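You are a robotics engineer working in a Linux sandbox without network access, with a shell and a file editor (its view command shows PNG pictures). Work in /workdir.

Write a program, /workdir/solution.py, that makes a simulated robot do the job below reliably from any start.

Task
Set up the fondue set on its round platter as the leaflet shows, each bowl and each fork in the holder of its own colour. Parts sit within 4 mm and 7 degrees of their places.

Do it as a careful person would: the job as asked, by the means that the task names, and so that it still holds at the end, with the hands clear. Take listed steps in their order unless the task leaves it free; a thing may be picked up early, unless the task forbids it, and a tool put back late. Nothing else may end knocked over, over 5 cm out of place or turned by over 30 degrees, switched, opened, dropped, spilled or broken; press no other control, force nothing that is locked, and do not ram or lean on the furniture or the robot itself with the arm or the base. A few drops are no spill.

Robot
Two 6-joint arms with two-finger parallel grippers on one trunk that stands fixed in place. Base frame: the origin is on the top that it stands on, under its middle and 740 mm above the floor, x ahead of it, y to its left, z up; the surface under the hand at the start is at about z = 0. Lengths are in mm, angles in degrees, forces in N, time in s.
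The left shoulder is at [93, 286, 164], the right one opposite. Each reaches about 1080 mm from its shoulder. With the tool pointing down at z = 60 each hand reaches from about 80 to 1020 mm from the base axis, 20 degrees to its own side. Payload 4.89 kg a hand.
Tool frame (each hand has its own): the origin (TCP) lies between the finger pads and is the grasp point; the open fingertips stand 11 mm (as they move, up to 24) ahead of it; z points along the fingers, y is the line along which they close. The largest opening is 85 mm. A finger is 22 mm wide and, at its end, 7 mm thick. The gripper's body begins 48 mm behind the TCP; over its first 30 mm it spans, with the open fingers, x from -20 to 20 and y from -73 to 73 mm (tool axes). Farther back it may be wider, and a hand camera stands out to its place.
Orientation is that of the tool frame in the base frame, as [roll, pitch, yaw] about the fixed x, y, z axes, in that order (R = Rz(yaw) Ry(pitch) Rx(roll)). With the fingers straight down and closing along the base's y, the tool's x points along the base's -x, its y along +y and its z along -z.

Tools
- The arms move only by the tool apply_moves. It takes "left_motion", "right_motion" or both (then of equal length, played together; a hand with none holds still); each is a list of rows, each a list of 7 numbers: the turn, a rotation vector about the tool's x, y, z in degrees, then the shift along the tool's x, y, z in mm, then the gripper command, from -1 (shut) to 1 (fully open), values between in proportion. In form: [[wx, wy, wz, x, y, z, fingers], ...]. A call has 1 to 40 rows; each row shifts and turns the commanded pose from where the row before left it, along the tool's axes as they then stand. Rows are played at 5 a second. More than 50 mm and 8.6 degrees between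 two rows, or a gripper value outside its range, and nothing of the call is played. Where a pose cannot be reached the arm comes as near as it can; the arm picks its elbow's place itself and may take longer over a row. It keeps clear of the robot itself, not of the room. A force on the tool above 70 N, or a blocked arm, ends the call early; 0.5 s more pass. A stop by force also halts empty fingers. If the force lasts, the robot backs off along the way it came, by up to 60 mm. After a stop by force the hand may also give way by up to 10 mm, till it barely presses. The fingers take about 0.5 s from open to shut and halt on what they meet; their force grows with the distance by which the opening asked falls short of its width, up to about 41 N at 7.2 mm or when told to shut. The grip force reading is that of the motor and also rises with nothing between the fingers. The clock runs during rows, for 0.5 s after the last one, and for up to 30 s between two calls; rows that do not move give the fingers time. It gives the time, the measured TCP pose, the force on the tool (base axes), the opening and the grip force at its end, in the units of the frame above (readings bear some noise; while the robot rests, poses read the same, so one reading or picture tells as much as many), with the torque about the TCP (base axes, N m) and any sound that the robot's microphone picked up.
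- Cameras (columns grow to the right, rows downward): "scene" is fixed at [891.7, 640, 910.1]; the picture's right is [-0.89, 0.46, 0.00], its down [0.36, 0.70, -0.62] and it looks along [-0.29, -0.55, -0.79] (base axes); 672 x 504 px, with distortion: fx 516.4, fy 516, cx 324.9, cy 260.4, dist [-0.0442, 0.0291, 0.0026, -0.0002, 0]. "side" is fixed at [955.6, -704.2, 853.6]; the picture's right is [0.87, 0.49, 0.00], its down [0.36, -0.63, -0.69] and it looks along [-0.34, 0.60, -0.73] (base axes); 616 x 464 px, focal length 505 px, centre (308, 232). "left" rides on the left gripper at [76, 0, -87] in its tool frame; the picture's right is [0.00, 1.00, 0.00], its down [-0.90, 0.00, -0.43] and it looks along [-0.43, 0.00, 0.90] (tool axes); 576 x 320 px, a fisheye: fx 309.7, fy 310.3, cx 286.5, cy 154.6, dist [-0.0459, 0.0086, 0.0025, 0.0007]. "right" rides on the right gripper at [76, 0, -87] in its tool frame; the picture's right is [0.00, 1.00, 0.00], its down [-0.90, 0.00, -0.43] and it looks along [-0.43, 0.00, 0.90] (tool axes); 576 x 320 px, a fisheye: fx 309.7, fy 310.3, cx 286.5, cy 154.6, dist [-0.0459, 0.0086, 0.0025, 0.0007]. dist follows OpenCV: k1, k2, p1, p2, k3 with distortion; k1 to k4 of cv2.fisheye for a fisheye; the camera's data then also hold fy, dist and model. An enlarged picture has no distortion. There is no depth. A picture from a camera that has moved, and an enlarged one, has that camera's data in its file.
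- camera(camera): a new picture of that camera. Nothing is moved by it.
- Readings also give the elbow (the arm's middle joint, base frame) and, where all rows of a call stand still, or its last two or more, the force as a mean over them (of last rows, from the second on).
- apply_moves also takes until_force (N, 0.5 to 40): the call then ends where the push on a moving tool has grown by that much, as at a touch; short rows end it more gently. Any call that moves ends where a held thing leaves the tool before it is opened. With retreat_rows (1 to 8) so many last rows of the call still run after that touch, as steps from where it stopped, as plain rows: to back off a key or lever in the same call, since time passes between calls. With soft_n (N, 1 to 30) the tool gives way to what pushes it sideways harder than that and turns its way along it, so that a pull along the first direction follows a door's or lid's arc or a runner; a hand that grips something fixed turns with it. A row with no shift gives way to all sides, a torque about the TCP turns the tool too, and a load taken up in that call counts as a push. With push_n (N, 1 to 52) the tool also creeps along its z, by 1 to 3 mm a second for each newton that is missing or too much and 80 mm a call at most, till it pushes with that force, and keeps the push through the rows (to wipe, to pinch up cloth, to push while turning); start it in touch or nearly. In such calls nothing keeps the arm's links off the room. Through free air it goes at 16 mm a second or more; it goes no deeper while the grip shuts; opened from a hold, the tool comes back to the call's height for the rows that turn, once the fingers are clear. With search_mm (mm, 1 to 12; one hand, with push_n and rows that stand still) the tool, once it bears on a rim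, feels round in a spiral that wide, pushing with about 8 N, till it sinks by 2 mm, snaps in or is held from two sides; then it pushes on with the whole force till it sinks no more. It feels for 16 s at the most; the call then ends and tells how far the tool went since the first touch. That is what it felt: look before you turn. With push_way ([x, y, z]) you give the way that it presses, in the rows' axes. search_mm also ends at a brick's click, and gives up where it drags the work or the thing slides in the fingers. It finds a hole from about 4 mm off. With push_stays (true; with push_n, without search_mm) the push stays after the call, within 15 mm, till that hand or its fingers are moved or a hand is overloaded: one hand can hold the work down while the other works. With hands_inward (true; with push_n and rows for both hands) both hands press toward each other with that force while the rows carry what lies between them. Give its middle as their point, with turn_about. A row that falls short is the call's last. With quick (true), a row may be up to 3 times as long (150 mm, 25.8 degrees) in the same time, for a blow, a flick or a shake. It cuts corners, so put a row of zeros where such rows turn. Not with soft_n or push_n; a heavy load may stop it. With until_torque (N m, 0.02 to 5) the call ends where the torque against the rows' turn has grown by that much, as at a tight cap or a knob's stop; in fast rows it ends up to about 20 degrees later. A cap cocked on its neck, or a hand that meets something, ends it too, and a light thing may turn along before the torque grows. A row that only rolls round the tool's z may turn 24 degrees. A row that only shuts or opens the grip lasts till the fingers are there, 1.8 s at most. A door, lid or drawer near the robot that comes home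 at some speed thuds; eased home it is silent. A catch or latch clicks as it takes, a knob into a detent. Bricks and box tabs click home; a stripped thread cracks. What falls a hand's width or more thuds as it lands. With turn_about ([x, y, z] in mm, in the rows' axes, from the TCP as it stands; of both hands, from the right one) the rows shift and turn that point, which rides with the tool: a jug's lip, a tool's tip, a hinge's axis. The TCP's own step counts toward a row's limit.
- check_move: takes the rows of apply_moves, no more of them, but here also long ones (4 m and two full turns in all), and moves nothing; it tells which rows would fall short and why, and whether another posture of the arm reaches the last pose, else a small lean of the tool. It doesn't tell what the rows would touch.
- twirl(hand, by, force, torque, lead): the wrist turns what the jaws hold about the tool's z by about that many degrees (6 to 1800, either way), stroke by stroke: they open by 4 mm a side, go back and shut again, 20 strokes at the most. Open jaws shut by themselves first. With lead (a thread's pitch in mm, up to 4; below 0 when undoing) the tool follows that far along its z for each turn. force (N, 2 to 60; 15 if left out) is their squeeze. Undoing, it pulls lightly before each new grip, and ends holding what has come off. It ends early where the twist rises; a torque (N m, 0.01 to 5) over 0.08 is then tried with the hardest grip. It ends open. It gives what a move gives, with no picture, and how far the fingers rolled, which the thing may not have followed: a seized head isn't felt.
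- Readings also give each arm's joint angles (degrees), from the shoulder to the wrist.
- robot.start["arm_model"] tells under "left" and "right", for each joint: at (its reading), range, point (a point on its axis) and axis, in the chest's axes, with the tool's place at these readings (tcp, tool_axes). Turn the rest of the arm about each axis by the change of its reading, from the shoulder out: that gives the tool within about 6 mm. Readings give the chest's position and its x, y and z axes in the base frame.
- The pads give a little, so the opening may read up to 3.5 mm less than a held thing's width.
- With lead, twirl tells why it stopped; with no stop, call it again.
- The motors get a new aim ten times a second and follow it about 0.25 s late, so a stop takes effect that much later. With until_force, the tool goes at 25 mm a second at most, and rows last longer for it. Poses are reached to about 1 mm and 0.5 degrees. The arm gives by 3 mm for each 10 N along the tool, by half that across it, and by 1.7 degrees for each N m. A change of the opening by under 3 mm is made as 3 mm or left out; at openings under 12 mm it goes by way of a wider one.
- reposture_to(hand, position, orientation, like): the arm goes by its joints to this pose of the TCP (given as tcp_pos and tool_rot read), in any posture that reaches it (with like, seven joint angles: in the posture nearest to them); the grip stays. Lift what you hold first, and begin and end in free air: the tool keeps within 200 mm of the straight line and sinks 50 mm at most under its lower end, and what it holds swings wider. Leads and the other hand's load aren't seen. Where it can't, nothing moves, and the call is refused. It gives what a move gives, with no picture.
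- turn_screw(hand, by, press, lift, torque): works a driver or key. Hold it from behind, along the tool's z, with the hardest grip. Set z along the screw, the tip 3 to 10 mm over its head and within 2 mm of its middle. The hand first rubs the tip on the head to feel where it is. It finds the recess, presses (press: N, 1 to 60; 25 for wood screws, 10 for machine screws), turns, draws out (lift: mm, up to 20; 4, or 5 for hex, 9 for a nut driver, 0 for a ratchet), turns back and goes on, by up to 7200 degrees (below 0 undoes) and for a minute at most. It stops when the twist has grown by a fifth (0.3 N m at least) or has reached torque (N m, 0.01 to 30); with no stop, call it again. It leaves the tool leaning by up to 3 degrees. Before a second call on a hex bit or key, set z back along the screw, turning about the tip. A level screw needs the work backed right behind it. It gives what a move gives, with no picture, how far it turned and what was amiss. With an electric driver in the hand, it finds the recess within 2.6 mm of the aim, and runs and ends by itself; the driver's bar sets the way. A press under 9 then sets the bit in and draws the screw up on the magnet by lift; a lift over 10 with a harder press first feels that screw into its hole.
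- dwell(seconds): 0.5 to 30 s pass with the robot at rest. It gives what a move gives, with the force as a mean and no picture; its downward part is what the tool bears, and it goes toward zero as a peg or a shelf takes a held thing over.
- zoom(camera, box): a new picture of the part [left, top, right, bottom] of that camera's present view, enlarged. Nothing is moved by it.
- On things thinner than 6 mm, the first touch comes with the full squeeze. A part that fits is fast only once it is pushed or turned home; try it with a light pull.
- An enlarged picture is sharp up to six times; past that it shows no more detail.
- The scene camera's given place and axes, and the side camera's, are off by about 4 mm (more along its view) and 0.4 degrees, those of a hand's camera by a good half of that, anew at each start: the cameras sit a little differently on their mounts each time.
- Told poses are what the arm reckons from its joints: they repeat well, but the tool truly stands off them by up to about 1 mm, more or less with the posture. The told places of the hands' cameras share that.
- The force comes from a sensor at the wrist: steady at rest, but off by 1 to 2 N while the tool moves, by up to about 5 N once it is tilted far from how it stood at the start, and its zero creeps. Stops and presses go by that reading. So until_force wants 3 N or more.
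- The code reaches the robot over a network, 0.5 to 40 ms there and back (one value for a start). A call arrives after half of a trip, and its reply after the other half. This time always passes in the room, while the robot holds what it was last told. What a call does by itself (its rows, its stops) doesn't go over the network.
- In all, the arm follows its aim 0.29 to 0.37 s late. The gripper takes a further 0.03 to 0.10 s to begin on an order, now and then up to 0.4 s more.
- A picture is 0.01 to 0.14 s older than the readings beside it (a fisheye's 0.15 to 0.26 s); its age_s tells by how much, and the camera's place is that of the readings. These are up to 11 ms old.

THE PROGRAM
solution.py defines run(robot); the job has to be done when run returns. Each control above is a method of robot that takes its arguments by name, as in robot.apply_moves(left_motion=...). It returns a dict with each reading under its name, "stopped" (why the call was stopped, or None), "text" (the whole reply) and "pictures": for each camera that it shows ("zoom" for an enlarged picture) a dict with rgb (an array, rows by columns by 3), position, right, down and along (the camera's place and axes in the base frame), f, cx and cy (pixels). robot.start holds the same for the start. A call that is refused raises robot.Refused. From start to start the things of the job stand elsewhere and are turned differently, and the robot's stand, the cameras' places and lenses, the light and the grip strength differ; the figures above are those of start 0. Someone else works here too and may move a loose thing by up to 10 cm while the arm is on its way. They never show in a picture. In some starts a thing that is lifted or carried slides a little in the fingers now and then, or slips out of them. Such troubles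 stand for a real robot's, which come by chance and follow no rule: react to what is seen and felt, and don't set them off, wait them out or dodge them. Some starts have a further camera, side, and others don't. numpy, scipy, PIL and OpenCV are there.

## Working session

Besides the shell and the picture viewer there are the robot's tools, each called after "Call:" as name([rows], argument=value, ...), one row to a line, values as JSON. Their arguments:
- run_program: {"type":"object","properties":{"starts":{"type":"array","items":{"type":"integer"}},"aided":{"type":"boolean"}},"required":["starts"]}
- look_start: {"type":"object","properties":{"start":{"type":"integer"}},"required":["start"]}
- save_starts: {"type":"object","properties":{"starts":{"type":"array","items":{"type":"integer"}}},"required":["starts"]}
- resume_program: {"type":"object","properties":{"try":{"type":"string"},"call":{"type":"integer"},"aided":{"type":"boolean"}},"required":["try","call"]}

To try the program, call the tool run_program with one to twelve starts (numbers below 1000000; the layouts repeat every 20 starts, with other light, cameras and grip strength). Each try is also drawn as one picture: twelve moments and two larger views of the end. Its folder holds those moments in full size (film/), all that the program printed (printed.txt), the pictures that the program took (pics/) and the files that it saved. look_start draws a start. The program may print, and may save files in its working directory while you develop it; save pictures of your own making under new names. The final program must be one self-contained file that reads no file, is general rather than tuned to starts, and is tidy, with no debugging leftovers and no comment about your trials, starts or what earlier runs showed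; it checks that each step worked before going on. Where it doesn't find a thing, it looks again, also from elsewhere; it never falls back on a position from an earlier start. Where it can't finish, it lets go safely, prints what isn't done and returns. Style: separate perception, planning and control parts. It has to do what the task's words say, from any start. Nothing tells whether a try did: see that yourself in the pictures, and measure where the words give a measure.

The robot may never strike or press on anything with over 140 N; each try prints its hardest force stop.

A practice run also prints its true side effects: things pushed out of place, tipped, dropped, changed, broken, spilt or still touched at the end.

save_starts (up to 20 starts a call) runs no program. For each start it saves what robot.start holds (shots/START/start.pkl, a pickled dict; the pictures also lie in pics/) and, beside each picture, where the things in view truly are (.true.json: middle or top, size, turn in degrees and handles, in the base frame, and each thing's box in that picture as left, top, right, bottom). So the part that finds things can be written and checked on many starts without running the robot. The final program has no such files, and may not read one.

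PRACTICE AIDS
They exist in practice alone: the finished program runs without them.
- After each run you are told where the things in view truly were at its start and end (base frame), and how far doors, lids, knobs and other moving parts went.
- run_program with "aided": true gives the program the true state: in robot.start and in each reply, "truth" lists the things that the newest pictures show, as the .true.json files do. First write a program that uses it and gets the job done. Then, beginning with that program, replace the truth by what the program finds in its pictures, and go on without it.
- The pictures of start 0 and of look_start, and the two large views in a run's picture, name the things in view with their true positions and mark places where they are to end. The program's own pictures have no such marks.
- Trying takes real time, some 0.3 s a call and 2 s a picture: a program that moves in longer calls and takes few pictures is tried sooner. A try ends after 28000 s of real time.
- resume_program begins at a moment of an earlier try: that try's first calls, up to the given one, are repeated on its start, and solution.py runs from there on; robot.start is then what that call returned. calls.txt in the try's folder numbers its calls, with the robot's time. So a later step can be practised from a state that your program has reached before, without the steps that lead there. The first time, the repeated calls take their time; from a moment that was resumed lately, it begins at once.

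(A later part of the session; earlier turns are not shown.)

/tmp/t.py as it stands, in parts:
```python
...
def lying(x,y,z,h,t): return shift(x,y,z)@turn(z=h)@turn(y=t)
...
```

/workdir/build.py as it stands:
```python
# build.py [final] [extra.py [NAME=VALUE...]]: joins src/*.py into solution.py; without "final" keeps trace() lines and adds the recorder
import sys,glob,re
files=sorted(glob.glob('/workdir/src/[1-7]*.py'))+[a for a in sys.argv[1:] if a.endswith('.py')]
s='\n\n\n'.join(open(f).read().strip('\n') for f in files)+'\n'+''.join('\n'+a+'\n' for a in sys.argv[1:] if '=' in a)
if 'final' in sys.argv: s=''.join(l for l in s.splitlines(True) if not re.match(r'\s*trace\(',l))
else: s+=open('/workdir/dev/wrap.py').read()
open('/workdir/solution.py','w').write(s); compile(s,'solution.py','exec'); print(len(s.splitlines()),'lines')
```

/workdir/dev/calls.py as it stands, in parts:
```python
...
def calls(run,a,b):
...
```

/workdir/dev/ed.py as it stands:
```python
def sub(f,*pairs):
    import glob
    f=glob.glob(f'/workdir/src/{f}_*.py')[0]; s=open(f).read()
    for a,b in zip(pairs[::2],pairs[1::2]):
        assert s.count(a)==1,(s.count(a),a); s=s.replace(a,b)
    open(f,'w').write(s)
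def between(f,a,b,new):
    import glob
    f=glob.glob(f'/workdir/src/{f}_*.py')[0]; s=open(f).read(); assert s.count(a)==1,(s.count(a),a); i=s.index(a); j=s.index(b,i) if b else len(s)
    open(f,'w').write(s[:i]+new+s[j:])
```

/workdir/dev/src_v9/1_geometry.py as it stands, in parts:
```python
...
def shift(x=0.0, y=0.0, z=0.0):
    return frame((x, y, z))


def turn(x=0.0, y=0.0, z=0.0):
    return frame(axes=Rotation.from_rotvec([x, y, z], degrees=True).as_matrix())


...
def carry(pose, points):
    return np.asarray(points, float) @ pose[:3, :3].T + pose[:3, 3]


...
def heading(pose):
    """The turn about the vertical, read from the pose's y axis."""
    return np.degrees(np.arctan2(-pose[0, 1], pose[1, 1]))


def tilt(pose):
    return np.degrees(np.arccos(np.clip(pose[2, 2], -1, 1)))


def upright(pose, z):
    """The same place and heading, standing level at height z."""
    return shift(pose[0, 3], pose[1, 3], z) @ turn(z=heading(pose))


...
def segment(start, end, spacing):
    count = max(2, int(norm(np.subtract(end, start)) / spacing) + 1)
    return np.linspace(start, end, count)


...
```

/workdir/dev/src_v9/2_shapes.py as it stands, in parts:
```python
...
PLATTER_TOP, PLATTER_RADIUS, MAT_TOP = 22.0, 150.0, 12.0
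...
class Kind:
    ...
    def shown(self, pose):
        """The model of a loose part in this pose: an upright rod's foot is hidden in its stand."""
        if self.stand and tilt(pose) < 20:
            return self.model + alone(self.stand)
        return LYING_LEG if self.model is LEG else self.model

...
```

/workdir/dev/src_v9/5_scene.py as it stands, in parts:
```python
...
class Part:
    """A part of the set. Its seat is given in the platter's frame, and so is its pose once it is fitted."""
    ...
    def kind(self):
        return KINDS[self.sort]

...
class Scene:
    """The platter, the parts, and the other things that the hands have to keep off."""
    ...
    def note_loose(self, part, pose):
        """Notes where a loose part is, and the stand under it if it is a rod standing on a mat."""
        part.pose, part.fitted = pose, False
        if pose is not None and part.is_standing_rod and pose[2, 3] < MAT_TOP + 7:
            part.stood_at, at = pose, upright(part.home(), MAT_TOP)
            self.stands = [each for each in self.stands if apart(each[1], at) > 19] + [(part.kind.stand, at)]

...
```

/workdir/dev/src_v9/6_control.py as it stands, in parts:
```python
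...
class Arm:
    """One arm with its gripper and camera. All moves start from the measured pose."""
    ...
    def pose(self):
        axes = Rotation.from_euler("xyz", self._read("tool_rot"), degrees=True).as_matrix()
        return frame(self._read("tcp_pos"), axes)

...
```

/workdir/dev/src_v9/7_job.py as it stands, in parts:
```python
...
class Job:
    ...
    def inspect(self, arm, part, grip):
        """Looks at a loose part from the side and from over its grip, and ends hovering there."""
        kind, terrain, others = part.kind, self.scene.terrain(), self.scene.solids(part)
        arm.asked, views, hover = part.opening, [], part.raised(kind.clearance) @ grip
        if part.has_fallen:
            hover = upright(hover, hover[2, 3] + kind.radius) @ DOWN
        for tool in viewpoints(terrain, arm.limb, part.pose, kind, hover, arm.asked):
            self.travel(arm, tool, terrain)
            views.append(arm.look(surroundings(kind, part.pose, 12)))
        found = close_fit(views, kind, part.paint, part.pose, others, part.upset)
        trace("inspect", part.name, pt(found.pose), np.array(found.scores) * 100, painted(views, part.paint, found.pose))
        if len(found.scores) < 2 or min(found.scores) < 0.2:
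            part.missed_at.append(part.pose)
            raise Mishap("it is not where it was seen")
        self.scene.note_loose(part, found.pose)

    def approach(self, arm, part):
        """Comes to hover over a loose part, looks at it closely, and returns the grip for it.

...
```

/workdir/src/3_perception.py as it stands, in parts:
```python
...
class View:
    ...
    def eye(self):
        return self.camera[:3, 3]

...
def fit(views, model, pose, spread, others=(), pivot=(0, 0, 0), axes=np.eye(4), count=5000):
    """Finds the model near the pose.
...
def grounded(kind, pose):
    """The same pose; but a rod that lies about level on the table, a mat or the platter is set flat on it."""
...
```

```bash
cd /workdir; grep -n "def inspect" -A60 src/*.py | cut -c1-170; cat /tmp/t.py
```

```text
src/7_job.py:200:    def inspect(self, arm, part, grip):
src/7_job.py-201-        """Looks at a loose part from the side and from over its grip, and ends hovering there."""
src/7_job.py-202-        kind, terrain, others = part.kind, self.scene.terrain(), self.scene.solids(part)
src/7_job.py-203-        arm.asked, views, hover = part.opening, [], part.raised(kind.clearance) @ grip
src/7_job.py-204-        if part.has_fallen:
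src/7_job.py-205-            hover = upright(hover, hover[2, 3] + kind.radius) @ DOWN
src/7_job.py-206-        for tool in viewpoints(terrain, arm.limb, part.pose, kind, hover, arm.asked):
src/7_job.py-207-            self.travel(arm, tool, terrain)
src/7_job.py-208-            views.append(arm.look(surroundings(kind, part.pose, 12)))
src/7_job.py-209-        found = close_fit(views, kind, part.paint, part.pose, others, part.upset)
src/7_job.py-210-        trace("inspect", part.name, pt(found.pose), np.array(found.scores) * 100, painted(views, part.paint, found.pose))
src/7_job.py-211-        if len(found.scores) < 2 or min(found.scores) < 0.2:
src/7_job.py-212-            part.missed_at.append(part.pose)
src/7_job.py-213-            raise Mishap("it is not where it was seen")
src/7_job.py-214-        self.scene.note_loose(part, grounded(kind, found.pose))
src/7_job.py-215-
src/7_job.py-216-    def approach(self, arm, part):
src/7_job.py-217-        """Comes to hover over a loose part, looks at it closely, and returns the grip for it.
src/7_job.py-218-
src/7_job.py-219-        Where the look leads to another grip, it looks again from over that one; at a fallen part, only once more.
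src/7_job.py-220-        """
src/7_job.py-221-        grip, _ = self.plan_grip(arm, part)
src/7_job.py-222-        for looks in range(1, 5):
src/7_job.py-223-            self.inspect(arm, part, grip)
src/7_job.py-224-            planned, seen = grip, part.pose
src/7_job.py-225-            grip, has_room = self.plan_grip(arm, part, planned)
src/7_job.py-226-            if has_room and (part.pose is seen and np.array_equal(grip, planned) or part.has_fallen and looks > 1):
src/7_job.py-227-                return grip
src/7_job.py-228-        raise NoRoom("there is no room to take hold of it")
src/7_job.py-229-
src/7_job.py-230-    def grasp(self, arm, part, grip):
src/7_job.py-231-        """Goes down round the part, shuts the fingers, and notes its pose in them."""
src/7_job.py-232-        kind, tool = part.kind, part.pose @ grip
src/7_job.py-233-        if part.has_fallen:
src/7_job.py-234-            self.travel(arm, part.raised(kind.clearance) @ grip, self.scene.terrain())
src/7_job.py-235-        arm.move(part.raised(kind.clearance - 14) @ grip)
src/7_job.py-236-        touched = arm.feel(tool, 6, 5)
src/7_job.py-237-        trace("at grip", touched, (inv(tool) @ arm.pose)[:3, 3])
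src/7_job.py-238-        if touched:
src/7_job.py-239-            if norm(arm.pose[:3, 3] - tool[:3, 3]) > 3:
src/7_job.py-240-                raise NoRoom("the fingers met something on the way down")
src/7_job.py-241-            arm.move(shift(z=1.5) @ arm.pose)
src/7_job.py-242-        view = arm.look(surroundings(kind, part.pose, 8))
src/7_job.py-243-        found = fit([view], kind.shown(part.pose), part.pose, (3, 3, 2, 1, 1, 2 * bool(kind.period)),
src/7_job.py-244-                    self.scene.solids(part), (0, 0, kind.tips), count=1000)
src/7_job.py-245-        trace("  confirm", pt(inv(part.pose) @ found.pose), found.score, painted([view], part.paint, found.pose))
src/7_job.py-246-        if found.score < 0.22:
src/7_job.py-247-            raise Mishap("it is no longer between the fingers")
src/7_job.py-248-        arm.held, arm.origin = squeezed(inv(arm.pose) @ part.pose, grip), part.pose
src/7_job.py-249-        arm.set_fingers(kind.width - 12, 4)
src/7_job.py-250-        self.check_hold(arm, part)
src/7_job.py-251-
src/7_job.py-252-    def lift(self, arm, part):
src/7_job.py-253-        rise = part.kind.stand.height + 20 if part.is_standing_rod else 20
src/7_job.py-254-        arm.move(part.raised(rise) @ inv(part.pose) @ arm.pose, stride=10)
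src/7_job.py-255-        if part.has_fallen and part.kind.stand:
src/7_job.py-256-            arm.move(way_out(self.scene.terrain(part), arm.limb, part.kind, arm.pose, arm.held), stride=10)
src/7_job.py-257-        trace("lifted", arm.opening)
src/7_job.py-258-        self.check_hold(arm, part)
src/7_job.py-259-
src/7_job.py-260-    def check_hold(self, arm, part):
exec(open('/workdir/dev/rp.py').read())
sys.path.insert(0,'/workdir/dev'); from calls import calls
def getviews(run,cal,ns):
    class R: start=pickle.load(open('/workdir/shots/0/start.pkl','rb'))
    out=[]
    for n,(name,kw,rep) in calls(run,min(ns),max(ns)):
        if n in ns:
            a=Arm(R,kw['camera']); a.reading=rep; p=rep['pictures']['zoom']; p['rgb']=cv2.imdecode(p['rgb'],1)
            m,w=cal[a.side] if cal else (a.mount,a.white)
            out.append(View(p,a.pose,m,a.opening,w))
    return out
k=KINDS['fork']; cal=pickle.load(open('/workdir/dev/cal_053_start414.pkl','rb')); ims=[]
def lying(x,y,z,h,t): return shift(x,y,z)@turn(z=h)@turn(y=t)
for run,c,n,P,floor in [('058_start414',cal,486,(594.8,340.6,-0.6,-157.8,84.5),12),('058_start414',cal,490,(593.9,337.7,-8.8,-158,82.4),12),('058_start414',cal,535,(454,325.2,10,-20.3,89.1),12),
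   ('058_start414',cal,343,(704.8,153.3,6.4,175.8,89.7),0),('058_start414',cal,402,(702.7,152.1,3.8,175.2,88),0),
   ('057_start511',None,38,(584.5,259.7,29.8,161.3,93.3),12),('057_start511',None,87,(596.9,220.8,30.6,141.9,92.9),12),('057_start511',None,137,(598.2,221.5,29.8,142.6,92.9),12)]:
    vs=getviews(run,c,(n-2,n)); T=lying(*P); f=fit(vs,FORK,T,(1,1,1,.5,.5,0),(),(0,0,208),T,500)
    w=T@shift(z=151); line=[n,'free %.2f wz %.1f'%(f.score,carry(f.pose,(0,0,151))[2])]
    for z in (0,12):
      for slope in (0,1.6):
        F=upright(w,z+k.radius)@turn(y=90-slope)@shift(z=-151); g=fit(vs,FORK,F,(6,6,0,0,0,3),(),(0,0,151))
        line.append(f'| z{z} s{slope} {g.score:.2f} {np.round(g.scores,2)}')
        if z==floor and slope==0: ims+=[draw(v,[(FORK,g.pose)],n) for v in vs]
    print(*line)
sheet(ims[:6]+ims[10:12],4,380)
```

```bash
cd /workdir; sed -n 300,330p src/4_planning.py; grep -n "^def fit" -A48 src/3_perception.py; grep -n "^def close_fit" -A42 src/3_perception.py; cat dev/calls.py
```

```text
    """Where and how a fallen part is best laid down at one of these places: its pose, the tool's, and the cost.

    A rod has to be turned so that the wrist can then take it by the cross grip.
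    """
    best, ways = (None, None, np.inf), restings(kind, held)
    for (slant, lying, tool), place, yaw in product(ways, places, range(0, 360, 20)):
        at, cost = place @ turn(z=yaw), slant - ways[0][0]
        if cost < best[2]:
            cost += posture_cost(terrain, limb, at @ tool, kind.width + NARROW, 80)
        if cost < best[2] and kind.stand:
            cost += cross_cost(terrain, limb, kind, at @ lying)
        if cost < best[2]:
            hull = carry(shift(z=2) @ at @ lying, kind.hull)
            cost += terrain.crowding(hull) + max(0.0, hull[:, 0].max() - 690)
            best = min(best, (at @ lying, at @ tool, cost), key=lambda option: option[2])
    return best


def choose_grip(terrain, limb, opening, pose, options, planned, onward):
    """Of these grips, the one that leaves the hand most room, with the cost of what follows it."""
    picks = [(cost + 600 * (pose @ grip)[2, 1] ** 2 - 5 * np.array_equal(grip, planned)
              + posture_cost(terrain, limb, pose @ grip, opening, 80), index, grip)
             for index, (grip, cost) in enumerate(options)]
    best_cost, best = np.inf, None
    for cost, _, grip in sorted(picks)[:60]:
        if cost < min(best_cost, TOUCHING):
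            cost += onward(inv(grip))
        if cost < best_cost:
            best_cost, best = cost, grip
    return best, best_cost

240:def fit(views, model, pose, spread, others=(), pivot=(0, 0, 0), axes=np.eye(4), count=5000):
241-    """Finds the model near the pose.
242-
243-    spread: how far it may be shifted along and turned about the three axes (those
244-    of the frame axes); pivot: the model's point about which it turns.
245-    """
246-    spread = np.maximum(np.array(spread, float), 1e-3)
247-    moved = [view.seen_from(axes) for view in views]
248-    start, others = inv(axes) @ pose, placed(others, inv(axes))
249-    pivot = carry(start, pivot)
250-    seen = outlines(moved, model, start, others)
251-    if not seen:
252-        return Fit(pose)
253-    step = search(seen, start, pivot, spread, count)
254-    for gates in ((0.9, 0.7), (0.6, 0.5, 0.5)):
255-        seen = outlines(moved, model, nudged(start, step, pivot)[0], others)
256-        for gate in gates:
257-            now = nudged(start, step, pivot)[0]
258-            stiffness, pull = np.diag(9 / spread ** 2), -9 * step / spread ** 2
259-            for outline in seen:
260-                slopes = outline.slopes(now, pivot + step[:3])
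261-                miss, weight = outline.misses(now, gate)
262-                noise = 0.3 + 0.7 / outline.scale
263-                weight = weight / (1 + (miss / (0.5 * gate + 0.3 / outline.scale)) ** 2) / noise ** 2
264-                stiffness = stiffness + slopes.T @ (slopes * weight[:, None])
265-                pull = pull + slopes.T @ (weight * miss)
266-            step = step + np.linalg.solve(stiffness, pull)
267-    found = rate(moved, model, nudged(start, step, pivot)[0], others)
268-    return replace(found, pose=axes @ found.pose)
269-
270-
271-class Overview:
272-    """A stretch of the table as several views from above show it, laid onto level planes."""
273-    CELL = 1.25
274-
275-    def __init__(self, views, low=(230, -600), high=(820, 600)):
276-        self.views, self.low = views, np.array(low, float)
277-        self.size = tuple(int(n) for n in np.subtract(high, low) / self.CELL)
278-        self._edges = {}
279-
280-    def _merge(self, images, z, treat=lambda layer: layer):
281-        """The sum of the images laid onto the plane at z, and how many show each place."""
282-        plane = np.array([[self.CELL, 0, self.low[0]], [0, self.CELL, self.low[1]], [0, 0, z], [0, 0, 1]])
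283-        total = count = 0
284-        for view, image in zip(self.views, images):
285-            lens = np.array([[view.focal, 0, view.centre[0]], [0, view.focal, view.centre[1]], [0, 0, 1]])
286-            layer, free = (cv2.warpPerspective(each, lens @ inv(view.camera)[:3] @ plane, self.size,
287-                                               flags=cv2.INTER_LINEAR | cv2.WARP_INVERSE_MAP)
288-                           for each in (image, view.free))
457:def close_fit(views, kind, paint, pose, others, upset):
458-    """A loose part's pose from close views; one that stands level is set square on its support."""
459-    pivot, spin = (0, 0, kind.paint[-1][2]), 8 * bool(kind.period)
460-    lean = 9 if kind.stand else 20 if kind.radius < 30 else 6
461-    if kind.shown(pose) is LYING_LEG:
462-        found = fit(views, LYING_LEG, pose, (20, 14, 20, 8, 22, 0), others, (0, 0, kind.height / 2), pose, 20000)
463-        return max(found, rate(views, LEG, found.pose, others), key=lambda each: min(each.scores, default=0))
464-    found = fit(views, kind.shown(pose), pose, (8, 8, 8, lean, lean, spin), others, pivot, pose, 9000)
465-    if upset and kind.waists and not kind.stand:
466-        found = either_way(views, kind, paint, found, others)
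467-    if tilt(found.pose) > 3 or kind.model is FORK:
468-        return found
469-    x, y, z = carry(found.pose, pivot) - pivot
470-    support = min((0, MAT_TOP + bool(kind.stand), PLATTER_TOP), key=lambda height: abs(height - z))
471-    z, rise = (support, 0) if abs(support - z) < 2.5 else (z, 2)
472-    level = shift(x, y, z) @ turn(z=heading(found.pose))
473-    return fit(views, kind.shown(pose), level, (2, 2, rise, 0, 0, spin / 4), others, pivot, count=500)
474-
475-
476-def grounded(kind, pose):
477-    """The same pose; but a rod that lies about level on the table, a mat or the platter is set flat on it."""
478-    if kind.stand and abs(tilt(pose) - 90) < 5:
479-        waist = pose @ shift(z=kind.waists[0])
480-        for z in np.add((0, MAT_TOP, PLATTER_TOP), kind.radius):
481-            if abs(waist[2, 3] - z) < 5:
482-                return upright(waist, z) @ turn(y=90) @ shift(z=-kind.waists[0])
483-    return pose
484-
485-
486-def swung_fork(view, held):
487-    """A held fork's pose in the tool frame, swung between the pads to where its neck shows."""
488-    swings = np.outer(np.arange(-12, 12, 0.1), [0, 0, 0, *view.tool[:3, 1]])
489-    poses = nudged(view.tool @ held, swings, carry(view.tool, (0, 0, 10)))
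490-    for neck in outlines([view], NECK, view.tool @ held, ()):
491-        scores = neck.match(poses, 0.4)
492-        trace("  held fork", (inv(view.tool) @ poses[scores.argmax()] - held)[:3, 3], scores.max())
493-        if scores.max() > 0.25:
494-            return inv(view.tool) @ poses[scores.argmax()]
495-    return held
496-
497-
498-def held_pose(views, kind, held):
499-    """A held part's pose in the tool frame: about as it was, or else slid and turned between the pads."""
# calls.py RUN a b: the recorded calls a..b without decoding pictures
import sys,glob,pickle,numpy as np
def calls(run,a,b):
    fs=sorted(glob.glob(f'/workdir/runs/{run}/calls*.pkl')); st=[0]+[int(f[-9:-4]) for f in fs[1:]]
    for f,n,e in zip(fs,st,st[1:]+[1e9]):
        if e<=a or n>b: continue
        h=open(f,'rb')
        while n<=b:
            try: r=pickle.load(h)
            except EOFError: break
            if n>=a: yield n,r
            n+=1
if __name__=='__main__':
    for n,(name,kw,rep) in calls(sys.argv[1],int(sys.argv[2]),int(sys.argv[3])):
        if name=='apply_moves':
            h='left' if 'left_motion' in kw else 'right'
            print(n,h,len(kw[h+'_motion']),rep[h+'_tcp_pos'],rep[h+'_tool_rot'],rep[h+'_joint angles'],rep[h+'_force'],rep[h+'_grip_width'],rep[h+'_elbow'],rep['stopped'])
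```

```bash
cd /workdir; cat src/5_scene.py; sed -n 1,110p src/4_planning.py
```

```text
# =============================================================================
# The scene: what is known of the parts and where they belong
# =============================================================================

@dataclass(eq=False)
class Part:
    """A part of the set. Its seat is given in the platter's frame, and so is its pose once it is fitted."""
    sort: str
    seat: np.ndarray
    colour: str = ""
    holder: "Part" = None       # the part that it is centred on
    cover: "Part" = None        # the part that hides it or rests on it
    pose: np.ndarray = None
    fitted: bool = False
    upset: bool = False         # whether something went wrong with it, so that it may lie anywhere and anyhow
    left_at: np.ndarray = None  # where it was last let go
    stood_at: np.ndarray = None  # where a rod last stood in its stand
    missed_at: list = field(default_factory=list)

    @property
    def name(self):
        return f"{self.colour} {self.sort}".strip()

    @property
    def kind(self):
        return KINDS[self.sort]

    @property
    def paint(self):
        return [(colour or self.colour, r, z) for colour, r, z in self.kind.paint]

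    @property
    def is_standing_rod(self):
        return self.kind.stand is not None and tilt(self.pose) < 20

    @property
    def has_fallen(self):
        return bool(self.kind.waists) and tilt(self.pose) > 50

    @property
    def opening(self):
        """How far the fingers open to take it; a fallen part tends to lie close by something."""
        return min(WIDEST, self.kind.width + (NARROW if self.has_fallen else WIDE))

    def raised(self, height):
        """Its pose when lifted: along its own axis out of a stand, else straight up."""
        return self.pose @ shift(z=height) if self.is_standing_rod else shift(z=height) @ self.pose

    def home(self):
        """The pose in which it is set down again where it was taken from."""
        if not self.is_standing_rod:
            return self.pose
        return upright(self.pose @ shift(z=0.45 * self.kind.stand.height), self.pose[2, 3])


def parts_list(ring_colours, tube_colours):
    """The parts in the leaflet's order."""
    guard = Part("guard", shift(z=173))
    pan = Part("pan", shift(z=108), cover=guard)
    trivet = Part("trivet", shift(z=104), cover=pan)
    crown = Part("crown", shift(z=50), cover=trivet)
    cup = Part("cup", shift(z=PLATTER_TOP), cover=crown)
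    tin = Part("tin", shift(z=26), holder=cup, cover=crown)
    crown.holder, pan.holder, guard.holder = cup, trivet, pan
    return ([cup, tin, crown] + [Part("leg", at @ shift(z=1), cover=trivet) for at in SOCKET_PLACES] + [trivet]
            + [Part("bowl", at, colour) for at, colour in zip(RING_PLACES, ring_colours)] + [pan, guard]
            + [Part("fork", at, colour) for at, colour in zip(TUBE_PLACES, tube_colours)])


class Scene:
    """The platter, the parts, and the other things that the hands have to keep off."""

    def __init__(self):
        self.platter, self.parts, self.stands = None, [], []
        self.mats, self.leaflet = [], []    # these flat things are known by their corners
        self.other_hand = np.zeros((0, 3))

    def pose_of(self, part):
        return self.platter @ part.pose if part.fitted else part.pose

    def seat_of(self, part):
        """The part's seat: on the part that carries it, as near the platter's middle as its play allows."""
        offset = part.holder.pose[:2, 3] if part.holder and part.holder.fitted else np.zeros(2)
        share = max(0.0, 1 - (part.kind.play - 0.5) / (norm(offset) + 1e-6))
        return self.platter @ shift(*share * offset) @ part.seat

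    def is_seated(self, part, pose):
        """Whether the part, in this pose, sits in its place."""
        kind, error = part.kind, inv(self.seat_of(part)) @ pose
        askew = abs(wrap(heading(error), kind.period)) if kind.period else 0.0
        return norm(error[:2, 3]) < 3.5 and abs(error[2, 3]) < 2.5 and tilt(error) < kind.slant and askew < 5

    def note_fitted(self, part, pose):
        part.pose, part.fitted = inv(self.platter) @ pose, True

    def note_loose(self, part, pose):
        """Notes where a loose part is, and the stand under it if it is a rod standing on a mat."""
        part.pose, part.fitted = pose, False
        if pose is not None and part.is_standing_rod and pose[2, 3] < MAT_TOP + 7:
            part.stood_at, at = pose, upright(part.home(), MAT_TOP)
            self.stands = [each for each in self.stands if apart(each[1], at) > 19] + [(part.kind.stand, at)]

    def assembly(self, *without):
        """The platter with the parts that sit firmly on it, as one model."""
        return PLATTER + [each for part in self.parts if part.fitted and part.sort != "fork" and part not in without
                          for each in placed(part.kind.model, part.pose)]

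    def solids(self, *without):
        known = [(PLATTER, self.platter)] + [(part.kind.model, self.pose_of(part)) for part in self.parts
                                             if part.pose is not None and part not in without]
        return [each for model, pose in known for each in placed(model, pose)]

    def terrain(self, *without, other_hand=True):
        points = [carry(at, solid.skin) for solid, at in self.solids(*without) + self.stands]
        points += [board_points(corners, 1.5) for corners in self.leaflet]
        return Terrain(np.vstack(points + [self.other_hand] * other_hand), self.mats)

    @contextmanager
    def keeping_off(self, other_hand):
        self.other_hand = other_hand
        try:
            yield
        finally:
            self.other_hand = np.zeros((0, 3))

    def is_on_platter(self, place):
        return norm(place - self.platter[:2, 3]) < PLATTER_RADIUS

    def is_vacant(self, place, part, gap=np.inf):
        """Whether the part may be at this place: clear of the others, or at least this far from their middles."""
        for other in self.parts:
            if other is not part and other.pose is not None and not (other.fitted and other.pose[2, 3] > 100):
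                axis = carry(self.pose_of(other), segment((0, 0, other.paint[0][2]), (0, 0, other.paint[-1][2]), 5))
                if norm(axis[:, :2] - place, axis=1).min() < min(gap, other.kind.radius + part.kind.radius / 2):
                    return False
        return True

# =============================================================================
# Planning: room for the arm, grips and ways
# =============================================================================

WIDE, NARROW = 16.0, 8.0        # how much wider than a part the fingers open: where there is room, and else
HOVER = 18.0                    # how high over its holder a part is looked at
CRUISE = 80.0                   # the height of loose things, which may have been moved into the way
WITHDRAWAL = 70.0               # how far a hand draws back from a rod that it has handed over
TOUCHING = 1000.0               # the cost of a pose in which the hand would touch something


def camera_at(x, y, z, yaw=0.0, pitch=CAMERA_PITCH):
    """The tool pose that puts the hand's camera at this place; by default it looks straight down."""
    return shift(x, y, z) @ turn(z=yaw) @ DOWN @ turn(y=pitch) @ frame(-CAMERA_PLACE)


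def surroundings(kind, pose, margin):
    """Points that enclose a part, to aim a picture at."""
    reach = kind.radius * (1.25 if kind.period else 1) + margin
    return carry(pose, np.vstack([revolve(reach, z, reach / 2) for z in (0, kind.height)]))


def box_points(low, high, spacing):
    return np.stack(np.meshgrid(*(segment(a, b, spacing) for a, b in zip(low, high))), -1).reshape(-1, 3)


@lru_cache(maxsize=None)
def hand_points(opening):
    """Points on the front faces and the long edges of the hand."""
    points = []
    for low, high in hand_boxes(min(opening, WIDEST)):
        grid = box_points(low, high, 4 if high[2] > -45 else 8)
        points.append(grid[(grid[:, 2] == high[2]) | ((grid == low) | (grid == high))[:, :2].all(1)])
    return np.concatenate(points)


def hand_bulk(tool, opening):
    """Points that fill the hand and the wrist behind it, for the other hand to keep off."""
    boxes = [*hand_boxes(opening), ((-48, -48, -290), (48, 48, -150))]
    return carry(tool, np.concatenate([box_points(low, high, 4) for low, high in boxes]))


class Limb:
    """The links of one arm: where they stand for a pose of the tool, and what it can reach."""
    UPPER, FORE, FOLDED, SHOULDER_HEIGHT, THICKNESS = 425.0, 392.0, 210.0, 164.0, 38.0
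    BALL = np.concatenate([revolve(48 * np.sin(a), -48 * np.cos(a), 18) for a in np.linspace(0, 1.6, 5)])

    def __init__(self, base):
        self.base = np.array(base, float)
        self.side = np.sign(self.base[1])
        self.obstacle = np.zeros((0, 3))    # points that the upper arm has to keep off

    def bearing(self, pose):
        """The direction in which the arm reaches out to this pose."""
        x, y = pose[:2, 3] - self.base
        return np.degrees(np.arctan2(y, x))

    def wrist_turn(self, pose):
        """The tool's heading against the arm's; the wrist cannot pass through a half turn."""
        return wrap(heading(pose) - self.bearing(pose))

    def way(self, start, goal, stride, swing):
        """Poses along the straight line to the goal, turning the way that the wrist allows."""
        first, last = (self.bearing(pose) + self.wrist_turn(pose) for pose in (start, goal))
        lean = turn(z=-first) @ frame(axes=start[:3, :3])
        change = rotation_vector(inv(lean) @ turn(z=-last) @ goal)
        offset = goal[:3, 3] - start[:3, 3]
        count = max(1, int(np.ceil(max(norm(offset) / stride, (abs(last - first) + norm(change)) / swing))))
        return [frame(start[:3, 3] + t * offset) @ turn(z=first + t * (last - first)) @ lean @ turn(*t * change)
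                for t in np.arange(1, count + 1) / count]

    def _wrist(self, tool):
        """The wrist's two joints behind the tool, and the axes of the plane in which the arm bends."""
        centre = carry(tool, (0, 0, -242))
        x, y = centre[:2] - self.base
        angle = np.arctan2(y, x) + self.side * np.arcsin(133 / max(np.hypot(x, y), 134))
        ahead, across = np.array([np.cos(angle), np.sin(angle), 0]), np.array([-np.sin(angle), np.cos(angle), 0])
        outward = np.cross(tool[:3, 2], across)
        return centre, centre - 100 * outward / max(norm(outward), 1e-6), ahead, self.side * across

    def spare(self, tool):
        """The room left before the arm is stretched out or folded up, or its upper part meets the obstacle."""
        _, joint, ahead, outside = self._wrist(tool)
        shoulder = np.append(self.base, self.SHOULDER_HEIGHT) - 138 * outside
        out, up = (joint - shoulder) @ ahead, joint[2] - shoulder[2]
        span = np.hypot(out, up)
        bend = (self.UPPER ** 2 + span ** 2 - self.FORE ** 2) / (2 * self.UPPER * span)
        rise = np.arctan2(up, out) + np.arccos(np.clip(bend, -1, 1))
        gaps = norm(np.cross(self.obstacle - shoulder, np.cos(rise) * ahead + [0, 0, np.sin(rise)]), axis=1)
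        return min(self.UPPER + self.FORE - 9 - span, span - self.FOLDED, gaps.min(initial=np.inf) - self.THICKNESS)

    def strain(self, tool):
        """A cost for coming near the arm's limits; infinite beyond them."""
        spare, twist = self.spare(tool), self.wrist_turn(tool)
        if spare < 0 or abs(twist) > 148:
            return np.inf
        return (max(0.0, 20 - spare) / 2.5) ** 2 + (twist / 120) ** 2

    def points(self, tool, opening):
        """Points on the underside of the hand and the wrist."""
        centre, joint, _, outside = self._wrist(tool)
        spine = np.vstack([segment(centre, joint, 30), segment(joint - 20 * outside, joint + 150 * outside, 30)])
        return np.vstack([carry(tool, hand_points(round(opening))), (spine[:, None] + self.BALL).reshape(-1, 3)])


class Terrain:
    """The height of everything on the table, grown by several margins."""
    CELL, LOW, SIZE = 2.0, np.array([0.0, -900.0]), np.array([550, 900])
    PENALTIES = {1: TOUCHING, 4: 30.0, 8: 8.0, 14: 2.0}
    TRAVEL = 22
```

```bash
cd /workdir; sed -n 110,175p src/4_planning.py; python3 - <<'E'
import re
s=open('/tmp/t.py').read()
s=s.replace("""    for n,(name,kw,rep) in calls(run,min(ns),max(ns)):
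        if n in ns:
            a=Arm(R,kw['camera']); a.reading=rep;""","""    last=None
    for n,(name,kw,rep) in calls(run,min(ns)-3,max(ns)):
        if name=='apply_moves': last=rep
        if n in ns:
            a=Arm(R,kw['camera']); a.reading=last;""")
open('/tmp/t.py','w').write(s)
E
timeout 400 python3 /tmp/t.py 2>&1 | tail -12
```

```text
    TRAVEL = 22

    def __init__(self, points, mats):
        self.floor = np.full(self.SIZE, 0.5, np.float32)
        for corners in mats:
            cv2.fillConvexPoly(self.floor, np.int32(np.column_stack(self._cells(corners)[::-1])), MAT_TOP - 2)
        heights = np.full(self.SIZE, -100, np.float32)
        np.maximum.at(heights, self._cells(points), points[:, 2])
        self.levels = {}
        for margin in (*self.PENALTIES, self.TRAVEL):
            size = 2 * int(margin / self.CELL) + 1
            disc = cv2.getStructuringElement(cv2.MORPH_ELLIPSE, (size, size))
            self.levels[margin] = cv2.dilate(heights, disc) + margin

    def _cells(self, points):
        return tuple(np.clip((points[:, :2] - self.LOW) / self.CELL, 0, self.SIZE - 1).astype(int).T)

    def crowding(self, points):
        """A cost for coming near things, or for touching the table or a mat."""
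        cells = self._cells(points)
        counts = [(self.levels[margin][cells] > points[:, 2]).sum() for margin in self.PENALTIES]
        return (sum(penalty * (1 + count / 100) for penalty, count in zip(self.PENALTIES.values(), counts) if count)
                + TOUCHING * (points[:, 2] < self.floor[cells]).any())

    def lift(self, points, margin=TRAVEL, lowest=MAT_TOP):
        """How much higher the points have to be to pass over everything."""
        floor = np.maximum(self.levels[margin][self._cells(points)], lowest + margin)
        return float((floor - points[:, 2]).max(initial=0))

    def bears(self, points):
        """Whether a thing with these points rests on something, as nearly as views from afar can tell."""
        return points[:, 2].min() > -14 and self.lift(points - (0, 0, 12), 8) > 0


def tipped(platter, held, tool, share):
    """The tool's pose with a long rod tipped toward the free table beside the platter, where it is best to fall."""
    rod = tool @ held
    x, y = (rod - platter)[:2, 3]
    way = np.array([-130 - x, 270 * np.tanh(y / 30) - y])
    axis = np.append(0.28 * way / (norm(way) + 30), 1)
    return nudged(tool, [0, 0, 0, *share * np.degrees(np.cross(rod[:3, 2], axis))], rod[:3, 3])[0]


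def route(terrain, limb, start, goal, opening, load, tip=None):
    """Poses that lead up from the start, round or over what is in the way, and down to the goal.

    They keep low and back from the table's front edge, so that a thing that slips has not far to fall.
    tip, if given, leans the poses between the two ends.
    """
    def passing(pose):
        margin = 8 if apart(pose, start) < 60 else Terrain.TRAVEL
        if tip:
            pose = tip(pose, min(apart(pose, start), apart(pose, goal), 60) / 60)
        lifts = terrain.lift(limb.points(pose, opening), lowest=CRUISE), terrain.lift(carry(pose, load), margin, CRUISE)
        return pose, max(lifts)

    def profile(corners):
        line = [start] + [pose for a, b in zip(corners, corners[1:]) for pose in limb.way(a, b, 20, 7)]
        poses, lifts = zip(*map(passing, line))
        need = np.pad([pose[2, 3] for pose in poses] + np.array(lifts), 1, "edge")
        need = np.max([need[:-2], need[1:-1], need[2:]], axis=0)
        poses = [shift(z=z - pose[2, 3]) @ pose for z, pose in zip(need, poses)]
        short = max(0.0, min(limb.spare(start), limb.spare(goal), 16) - 1 - min(map(limb.spare, poses)))
        outward = sum(max(0.0, pose[0, 3] - 640) for pose in poses)
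        return 20 * len(poses) + 3 * need.max() + 0.2 * outward + 200 * short, short, poses

486 free 0.37 wz 13.8 | z0 s0 0.37 [0.29 0.42] | z0 s1.6 0.36 [0.3  0.41] | z12 s0 0.39 [0.35 0.42] | z12 s1.6 0.34 [0.32 0.36]
490 free 0.41 wz 11.3 | z0 s0 0.41 [0.48 0.35] | z0 s1.6 0.40 [0.46 0.33] | z12 s0 0.42 [0.39 0.46] | z12 s1.6 0.40 [0.38 0.42]
535 free 0.36 wz 12.4 | z0 s0 0.37 [0.34 0.4 ] | z0 s1.6 0.34 [0.28 0.39] | z12 s0 0.31 [0.27 0.35] | z12 s1.6 0.28 [0.24 0.33]
343 free 0.39 wz 7.1 | z0 s0 0.39 [0.34 0.41] | z0 s1.6 0.39 [0.35 0.41] | z12 s0 0.29 [0.15 0.35] | z12 s1.6 0.29 [0.15 0.36]
402 free 0.35 wz 9.0 | z0 s0 0.35 [0.28 0.38] | z0 s1.6 0.34 [0.28 0.38] | z12 s0 0.30 [0.17 0.36] | z12 s1.6 0.31 [0.17 0.37]
38 free 0.31 wz 21.0 | z0 s0 0.27 [0.28 0.27] | z0 s1.6 0.30 [0.32 0.28] | z12 s0 0.24 [0.17 0.3 ] | z12 s1.6 0.28 [0.17 0.36]
87 free 0.35 wz 22.7 | z0 s0 0.28 [0.28 0.28] | z0 s1.6 0.25 [0.26 0.24] | z12 s0 0.25 [0.18 0.31] | z12 s1.6 0.27 [0.2  0.32]
137 free 0.35 wz 22.0 | z0 s0 0.27 [0.29 0.25] | z0 s1.6 0.25 [0.21 0.29] | z12 s0 0.29 [0.25 0.32] | z12 s1.6 0.38 [0.38 0.37]
```

View /workdir/v/a.png

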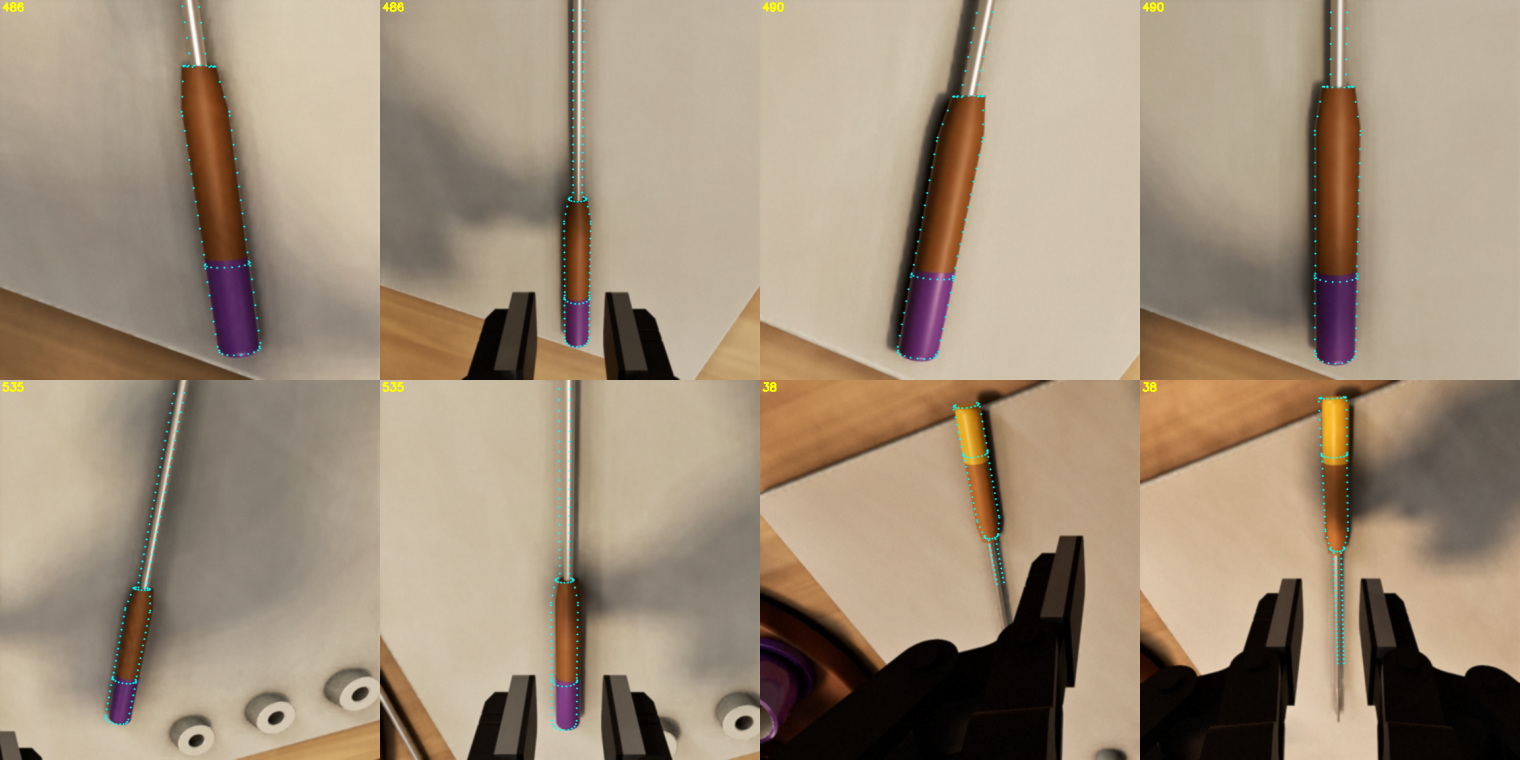

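```bash
cd /workdir; cat dev/ed.py; python3 - <<'E'
exec(open('/workdir/dev/ed.py').read())
sub(4,"600 * (pose @ grip)[2, 1] ** 2 - 5 * np.array_equal(grip, planned)","600 * (pose @ grip)[2, 1] ** 2 + 5 * (not np.array_equal(grip, planned))")
between(3,"def grounded(kind, pose):","def swung_fork",'''def grounded(views, kind, pose, floor, others):
    """A fallen rod's pose; one that lies about level just over this floor is fitted again, flat on it."""
    waist, z = kind.waists[0], floor + kind.radius
    if abs(tilt(pose) - 90) > 10 or abs(carry(pose, (0, 0, waist))[2] - z) > 9:
        return pose
    flat = upright(pose @ shift(z=waist), z) @ turn(y=90) @ shift(z=-waist)
    found = fit(views, kind.shown(flat), flat, (4, 4, 0, 0, 0, 2), others, (0, 0, waist), count=2000)
    return found.pose if found.score > 0.2 else pose


''')
E
grep -n "def grounded" -B3 -A14 src/3_perception.py; grep -n "waists" src/2_shapes.py; grep -n "def upright" -A8 src/1_geometry.py;  grep -n "def heading" -A8 src/1_geometry.py; grep -n "def plan_grip" -A32 src/7_job.py
```

```text
def sub(f,*pairs):
    import glob
    f=glob.glob(f'/workdir/src/{f}_*.py')[0]; s=open(f).read()
    for a,b in zip(pairs[::2],pairs[1::2]):
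        assert s.count(a)==1,(s.count(a),a); s=s.replace(a,b)
    open(f,'w').write(s)
def between(f,a,b,new):
    import glob
    f=glob.glob(f'/workdir/src/{f}_*.py')[0]; s=open(f).read(); assert s.count(a)==1,(s.count(a),a); i=s.index(a); j=s.index(b,i) if b else len(s)
    open(f,'w').write(s[:i]+new+s[j:])
473-    return fit(views, kind.shown(pose), level, (2, 2, rise, 0, 0, spin / 4), others, pivot, count=500)
474-
475-
476:def grounded(views, kind, pose, floor, others):
477-    """A fallen rod's pose; one that lies about level just over this floor is fitted again, flat on it."""
478-    waist, z = kind.waists[0], floor + kind.radius
479-    if abs(tilt(pose) - 90) > 10 or abs(carry(pose, (0, 0, waist))[2] - z) > 9:
480-        return pose
481-    flat = upright(pose @ shift(z=waist), z) @ turn(y=90) @ shift(z=-waist)
482-    found = fit(views, kind.shown(flat), flat, (4, 4, 0, 0, 0, 2), others, (0, 0, waist), count=2000)
483-    return found.pose if found.score > 0.2 else pose
484-
485-
486-def swung_fork(view, held):
487-    """A held fork's pose in the tool frame, swung between the pads to where its neck shows."""
488-    swings = np.outer(np.arange(-12, 12, 0.1), [0, 0, 0, *view.tool[:3, 1]])
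489-    poses = nudged(view.tool @ held, swings, carry(view.tool, (0, 0, 10)))
490-    for neck in outlines([view], NECK, view.tool @ held, ()):
166:    may stop and count as home; waists: the heights at which it is taken when it has fallen;
185:    waists: tuple = ()
227:                waists=(17,)),
229:                waists=(10.5,), flank="grey"),
231:                  firm=True, waists=(11,)),
233:                waists=(22, 12, 46, 70, 80), stand=post(11, 12), bar=(11, 81)),
236:    "bowl": Kind(BOWL, [(None, 26.4, 35)], 55, 16, 6, 1.0, rims=(27.9, 24.9), waists=(27.5,)),
241:                 waists=(151, 176, 204), stand=post(11, 70), bar=(187, 215), lean=2.4, slant=6.1),
74:def upright(pose, z):
75-    """The same place and heading, standing level at height z."""
76-    return shift(pose[0, 3], pose[1, 3], z) @ turn(z=heading(pose))
77-
78-
79-def apart(first, second):
80-    """The horizontal distance between two poses."""
81-    return norm(first[:2, 3] - second[:2, 3])
82-
65:def heading(pose):
66-    """The turn about the vertical, read from the pose's y axis."""
67-    return np.degrees(np.arctan2(-pose[0, 1], pose[1, 1]))
68-
69-
70-def tilt(pose):
71-    return np.degrees(np.arccos(np.clip(pose[2, 2], -1, 1)))
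72-
73-
182:    def plan_grip(self, arm, part, planned=None):
183-        """The best grip on a loose part, and whether it leaves the hand room; the planned one is preferred."""
184-        scene, kind, seen, limb = self.scene, part.kind, part.pose, arm.limb
185-        source, target = scene.terrain(part), scene.terrain(part, part.holder, other_hand=False)
186-        if part.has_fallen:
187-            places, ends = open_places(source, limb, kind, scene.mats), kind.poses_alike(seen) if kind.stand else []
188-            plans = [(pose, [(cross_grip(kind), 0.0)], lambda held: 0.0) for pose in ends]
189-            plans.append((seen, loose_grips(kind, seen), lambda held: choose_rest(source, limb, kind, places, held)[2]))
190-        else:
191-            plans = [(seen, grips(kind), lambda held: choose_spin(target, limb, kind, scene.seat_of(part), held)[1])]
192-        choices = [(*choose_grip(source, limb, part.opening, pose, options, planned if pose is seen else None, onward),
193-                    pose) for pose, options, onward in plans]
194-        grip, cost, part.pose = min(choices, key=lambda choice: choice[1])
195-        if grip is None:
196-            raise Mishap(f"the {arm.side} arm cannot reach it")
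197-        trace("grip", part.name, pt(part.pose @ grip @ DOWN), cost)
198-        return grip, cost < TOUCHING
199-
200-    def inspect(self, arm, part, grip):
201-        """Looks at a loose part from the side and from over its grip, and ends hovering there."""
202-        kind, terrain, others = part.kind, self.scene.terrain(), self.scene.solids(part)
203-        arm.asked, views, hover = part.opening, [], part.raised(kind.clearance) @ grip
204-        if part.has_fallen:
205-            hover = upright(hover, hover[2, 3] + kind.radius) @ DOWN
206-        for tool in viewpoints(terrain, arm.limb, part.pose, kind, hover, arm.asked):
207-            self.travel(arm, tool, terrain)
208-            views.append(arm.look(surroundings(kind, part.pose, 12)))
209-        found = close_fit(views, kind, part.paint, part.pose, others, part.upset)
210-        trace("inspect", part.name, pt(found.pose), np.array(found.scores) * 100, painted(views, part.paint, found.pose))
211-        if len(found.scores) < 2 or min(found.scores) < 0.2:
212-            part.missed_at.append(part.pose)
213-            raise Mishap("it is not where it was seen")
214-        self.scene.note_loose(part, grounded(kind, found.pose))
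```

```bash
cd /workdir; grep -n "def poses_alike" -A14 src/2_shapes.py; python3 - <<'E'
exec(open('/workdir/dev/ed.py').read())
sub(3,"""    flat = upright(pose @ shift(z=waist), z) @ turn(y=90) @ shift(z=-waist)
""","""    bearing = np.degrees(np.arctan2(pose[1, 2], pose[0, 2]))
    flat = shift(*carry(pose, (0, 0, waist))[:2], z) @ turn(z=bearing) @ turn(y=90) @ shift(z=-waist)
""")
sub(7,"""        self.scene.note_loose(part, grounded(kind, found.pose))
""","""        self.scene.note_loose(part, found.pose)
        if part.has_fallen and kind.stand:
            part.pose = grounded(views, kind, part.pose, self.scene.floor_under(part), others)
""")
sub(5,"""    def is_vacant(self""","""    def floor_under(self, part):
        \"\"\"The height of the table, the mat or the platter under the thick end of a lying rod.\"\"\"
        places = carry(part.pose, segment((0, 0, part.kind.waists[0] - 15), (0, 0, part.kind.height), 10))[:, :2]
        if any(map(self.is_on_platter, places)):
            return PLATTER_TOP
        return MAT_TOP * any(cv2.pointPolygonTest(np.float32(mat[:, :2]), tuple(place), False) > 0
                             for mat in self.mats for place in places)

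    def is_vacant(self""")
E
grep -n "mats" src/3_perception.py src/7_job.py | head; grep -n "def segment" -A5 src/1_geometry.py
```

```text
215:    def poses_alike(self, pose):
216-        """The poses that look the same, apart from turns about its axis: a leg's two ends are alike."""
217-        return [pose, self.reversed(pose)] if self.model is LEG else [pose]
218-
219-    @property
220-    def clearance(self):
221-        """How far the hand rises from its grip to hover clear of the part."""
222-        return self.height - self.tips + 20 + 0.5 * self.radius
223-
224-
225-KINDS = {
226-    "cup": Kind(CUP, [("grey", 16, 34), ("grey", 26.5, 34)], 56, 11, 6, 0.6, rims=(28, 25), firm=True,
227-                waists=(17,)),
228-    "tin": Kind(TIN, [("sky", 8, 21), ("sky", 17, 21)], 46, 11, 10, 1.5, fall=20, rims=(22,),
229-                waists=(10.5,), flank="grey"),
src/3_perception.py:546:def find_mats(views, platter):
src/3_perception.py:547:    """The mats that the parts come on, looked for on both sides of the platter."""
src/7_job.py:113:        """Notes where the mats, the leaflet and the loose parts are, and which fitted parts have left their places."""
src/7_job.py:115:        scene.mats, scene.leaflet = find_mats(views, scene.platter), find_leaflet(views, scene.platter) or scene.leaflet
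src/7_job.py:187:            places, ends = open_places(source, limb, kind, scene.mats), kind.poses_alike(seen) if kind.stand else []
src/7_job.py:283:        places = open_places(terrain, arm.limb, part.kind, self.scene.mats)
84:def segment(start, end, spacing):
85-    count = max(2, int(norm(np.subtract(end, start)) / spacing) + 1)
86-    return np.linspace(start, end, count)
87-
88-
89-def revolve(radius, z, spacing, least=1):
```

```bash
cd /workdir; python3 - <<'E'
exec(open('/workdir/dev/ed.py').read())
between(3,"def grounded(views","def swung_fork",'''def grounded(views, kind, found, floor, others):
    """A fallen rod's pose; one that lies about level just over this floor is fitted again, flat on it."""
    waist, z = (0, 0, kind.waists[0]), floor + kind.radius
    middle, axis = carry(found.pose, waist), found.pose[:3, 2]
    if abs(tilt(found.pose) - 90) > 8.5 or abs(middle[2] - z) > 9:
        return found.pose
    level = shift(*middle[:2], z) @ turn(z=np.degrees(np.arctan2(axis[1], axis[0]))) @ turn(y=90) @ shift(z=-waist[2])
    flat = fit(views, kind.shown(level), level, (4, 4, 0, 0, 0, 2), others, waist, count=2000)
    return (flat if flat.score > found.score - 0.13 else found).pose


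''')
sub(7,"grounded(views, kind, part.pose, self","grounded(views, kind, found, self")
s=open('/tmp/t.py').read()
i=s.index("    w=T@shift"); 
s=s[:i]+"""    G=grounded(vs,k,f,floor,()); print(n,np.round(carry(f.pose,(0,0,151)),1),np.round(carry(G,(0,0,151)),1),round(tilt(G),1),round(heading(f.pose),1),round(heading(G),1))
sc=Scene(); sc.platter=shift(550,0,0); sc.mats=[np.array([[400,180,12],[700,180,12],[700,460,12],[400,460,12.]])]
p=Part('fork',np.eye(4),'red')
for P in [(594.8,340.6,-0.6,-157.8,84.5),(704.8,153.3,6.4,10,89.7),(704.8,100,6.4,175.8,89.7)]:
    p.pose=lying(*P); print(sc.floor_under(p))
"""
open('/tmp/t2.py','w').write(s)
E
python3 build.py; timeout 400 python3 /tmp/t2.py 2>&1 | tail -12; sed -n 546,562p src/3_perception.py; cat dev/res.py
```

```text
2165 lines
486 [455.7 283.8  13.8] [455.5 281.6  18.5] 90.0 -157.8 -157.8
490 [455.2 281.6  11.3] [455.1 281.7  18.5] 90.0 -158.0 -157.8
535 [595.6 272.9  12.4] [593.6 271.7  18.4] 90.0 -20.3 -20.2
343 [554.2 164.3   7.1] [554.9 164.1   6.5] 90.0 175.8 175.9
402 [552.3 164.8   9. ] [551.5 165.    6.4] 90.0 175.2 175.5
38 [441.2 308.1  21. ] [440.1 308.5  18.5] 90.0 161.3 161.5
87 [477.7 314.1  22.7] [477.5 314.   18.5] 90.0 141.9 142.3
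137 [477.8 313.3  22. ] [477.4 313.   18.5] 90.0 142.6 142.1
12.0
0.0
22.0
def find_mats(views, platter):
    """The mats that the parts come on, looked for on both sides of the platter."""
    guesses = [[shift(platter[0, 3] + ahead, platter[1, 3] + side) for ahead in (-50, 0, 50)] for side in (-320, 320)]
    return [mat for poses in guesses for mat in find_board(views, MAT_CORNERS, poses, (35, 50, 0, 0, 0, 8))]


def holder_colours(views, platter, places, r, z):
    """The colour of the holder at each of these places, each colour being used once."""
    shares = [[painted(views, [(colour, r, z)], platter @ at) for colour in COLOURS] for at in places]
    return [COLOURS[index] for index in linear_sum_assignment(shares, maximize=True)[1]]


def hand_eye(views, platter):
    """Corrects a hand camera's mount so that its views agree on one platter pose."""
    marks = np.array([carry(at, (0, 0, solid.height)) for solid, at in PLATTER[1:]])
    pivot, sightings = platter[:3, 3], []
    for view in views:


# resumes in the middle of a job: RUN = recording whose calibration is used, DONE = number of fitted parts, PL = platter (x, y, heading)
def prepare(robot):
    import pickle
    if 'CASES' in globals(): globals().update(min(CASES, key=lambda c: abs(c['T'] - robot.start['time'])))
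    s = pickle.load(open('/workdir/shots/0/start.pkl', 'rb'))
    s['pictures'] = {h: robot.camera(camera=h)['pictures'][h] for h in ('left', 'right')}
    s.update({k: v for k, v in robot.start.items() if k != 'pictures'}); robot.start = s
    job = Job(robot); cal = RUN and pickle.load(open(f'/workdir/dev/cal_{RUN}.pkl', 'rb')); sc = job.scene
    for a in job.arms: a.mount, a.white = cal[a.side] if cal else (a.mount, a.white); a.asked = a.opening
    sc.platter = shift(*PL[:2]) @ turn(z=PL[2])
    sc.parts = parts_list(['red', 'yellow', 'green', 'blue', 'purple'], ['green', 'blue', 'purple', 'red', 'yellow'])
    sc.parts[-5:] = sorted(sc.parts[-5:], key=lambda part: sc.seat_of(part)[1, 3])
    for p in sc.parts[:DONE]: p.pose, p.fitted = p.seat, True
    return job
def run(robot):
    job = prepare(robot)
    for p in job.scene.parts: p.upset = p.name in globals().get('UPSET', ())
    install = job.install
    def stop(part):
        if job.scene.parts.index(part) >= globals().get('UPTO', 99): raise SystemExit
        install(part)
    job.install = stop
    with suppress(SystemExit): job.run()
_prepare = prepare
def prepare(robot):
    job = _prepare(robot)
    for p in job.scene.parts:
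        if p.name in globals().get('LOOSE', ()): p.pose, p.fitted = None, False
    return job
```

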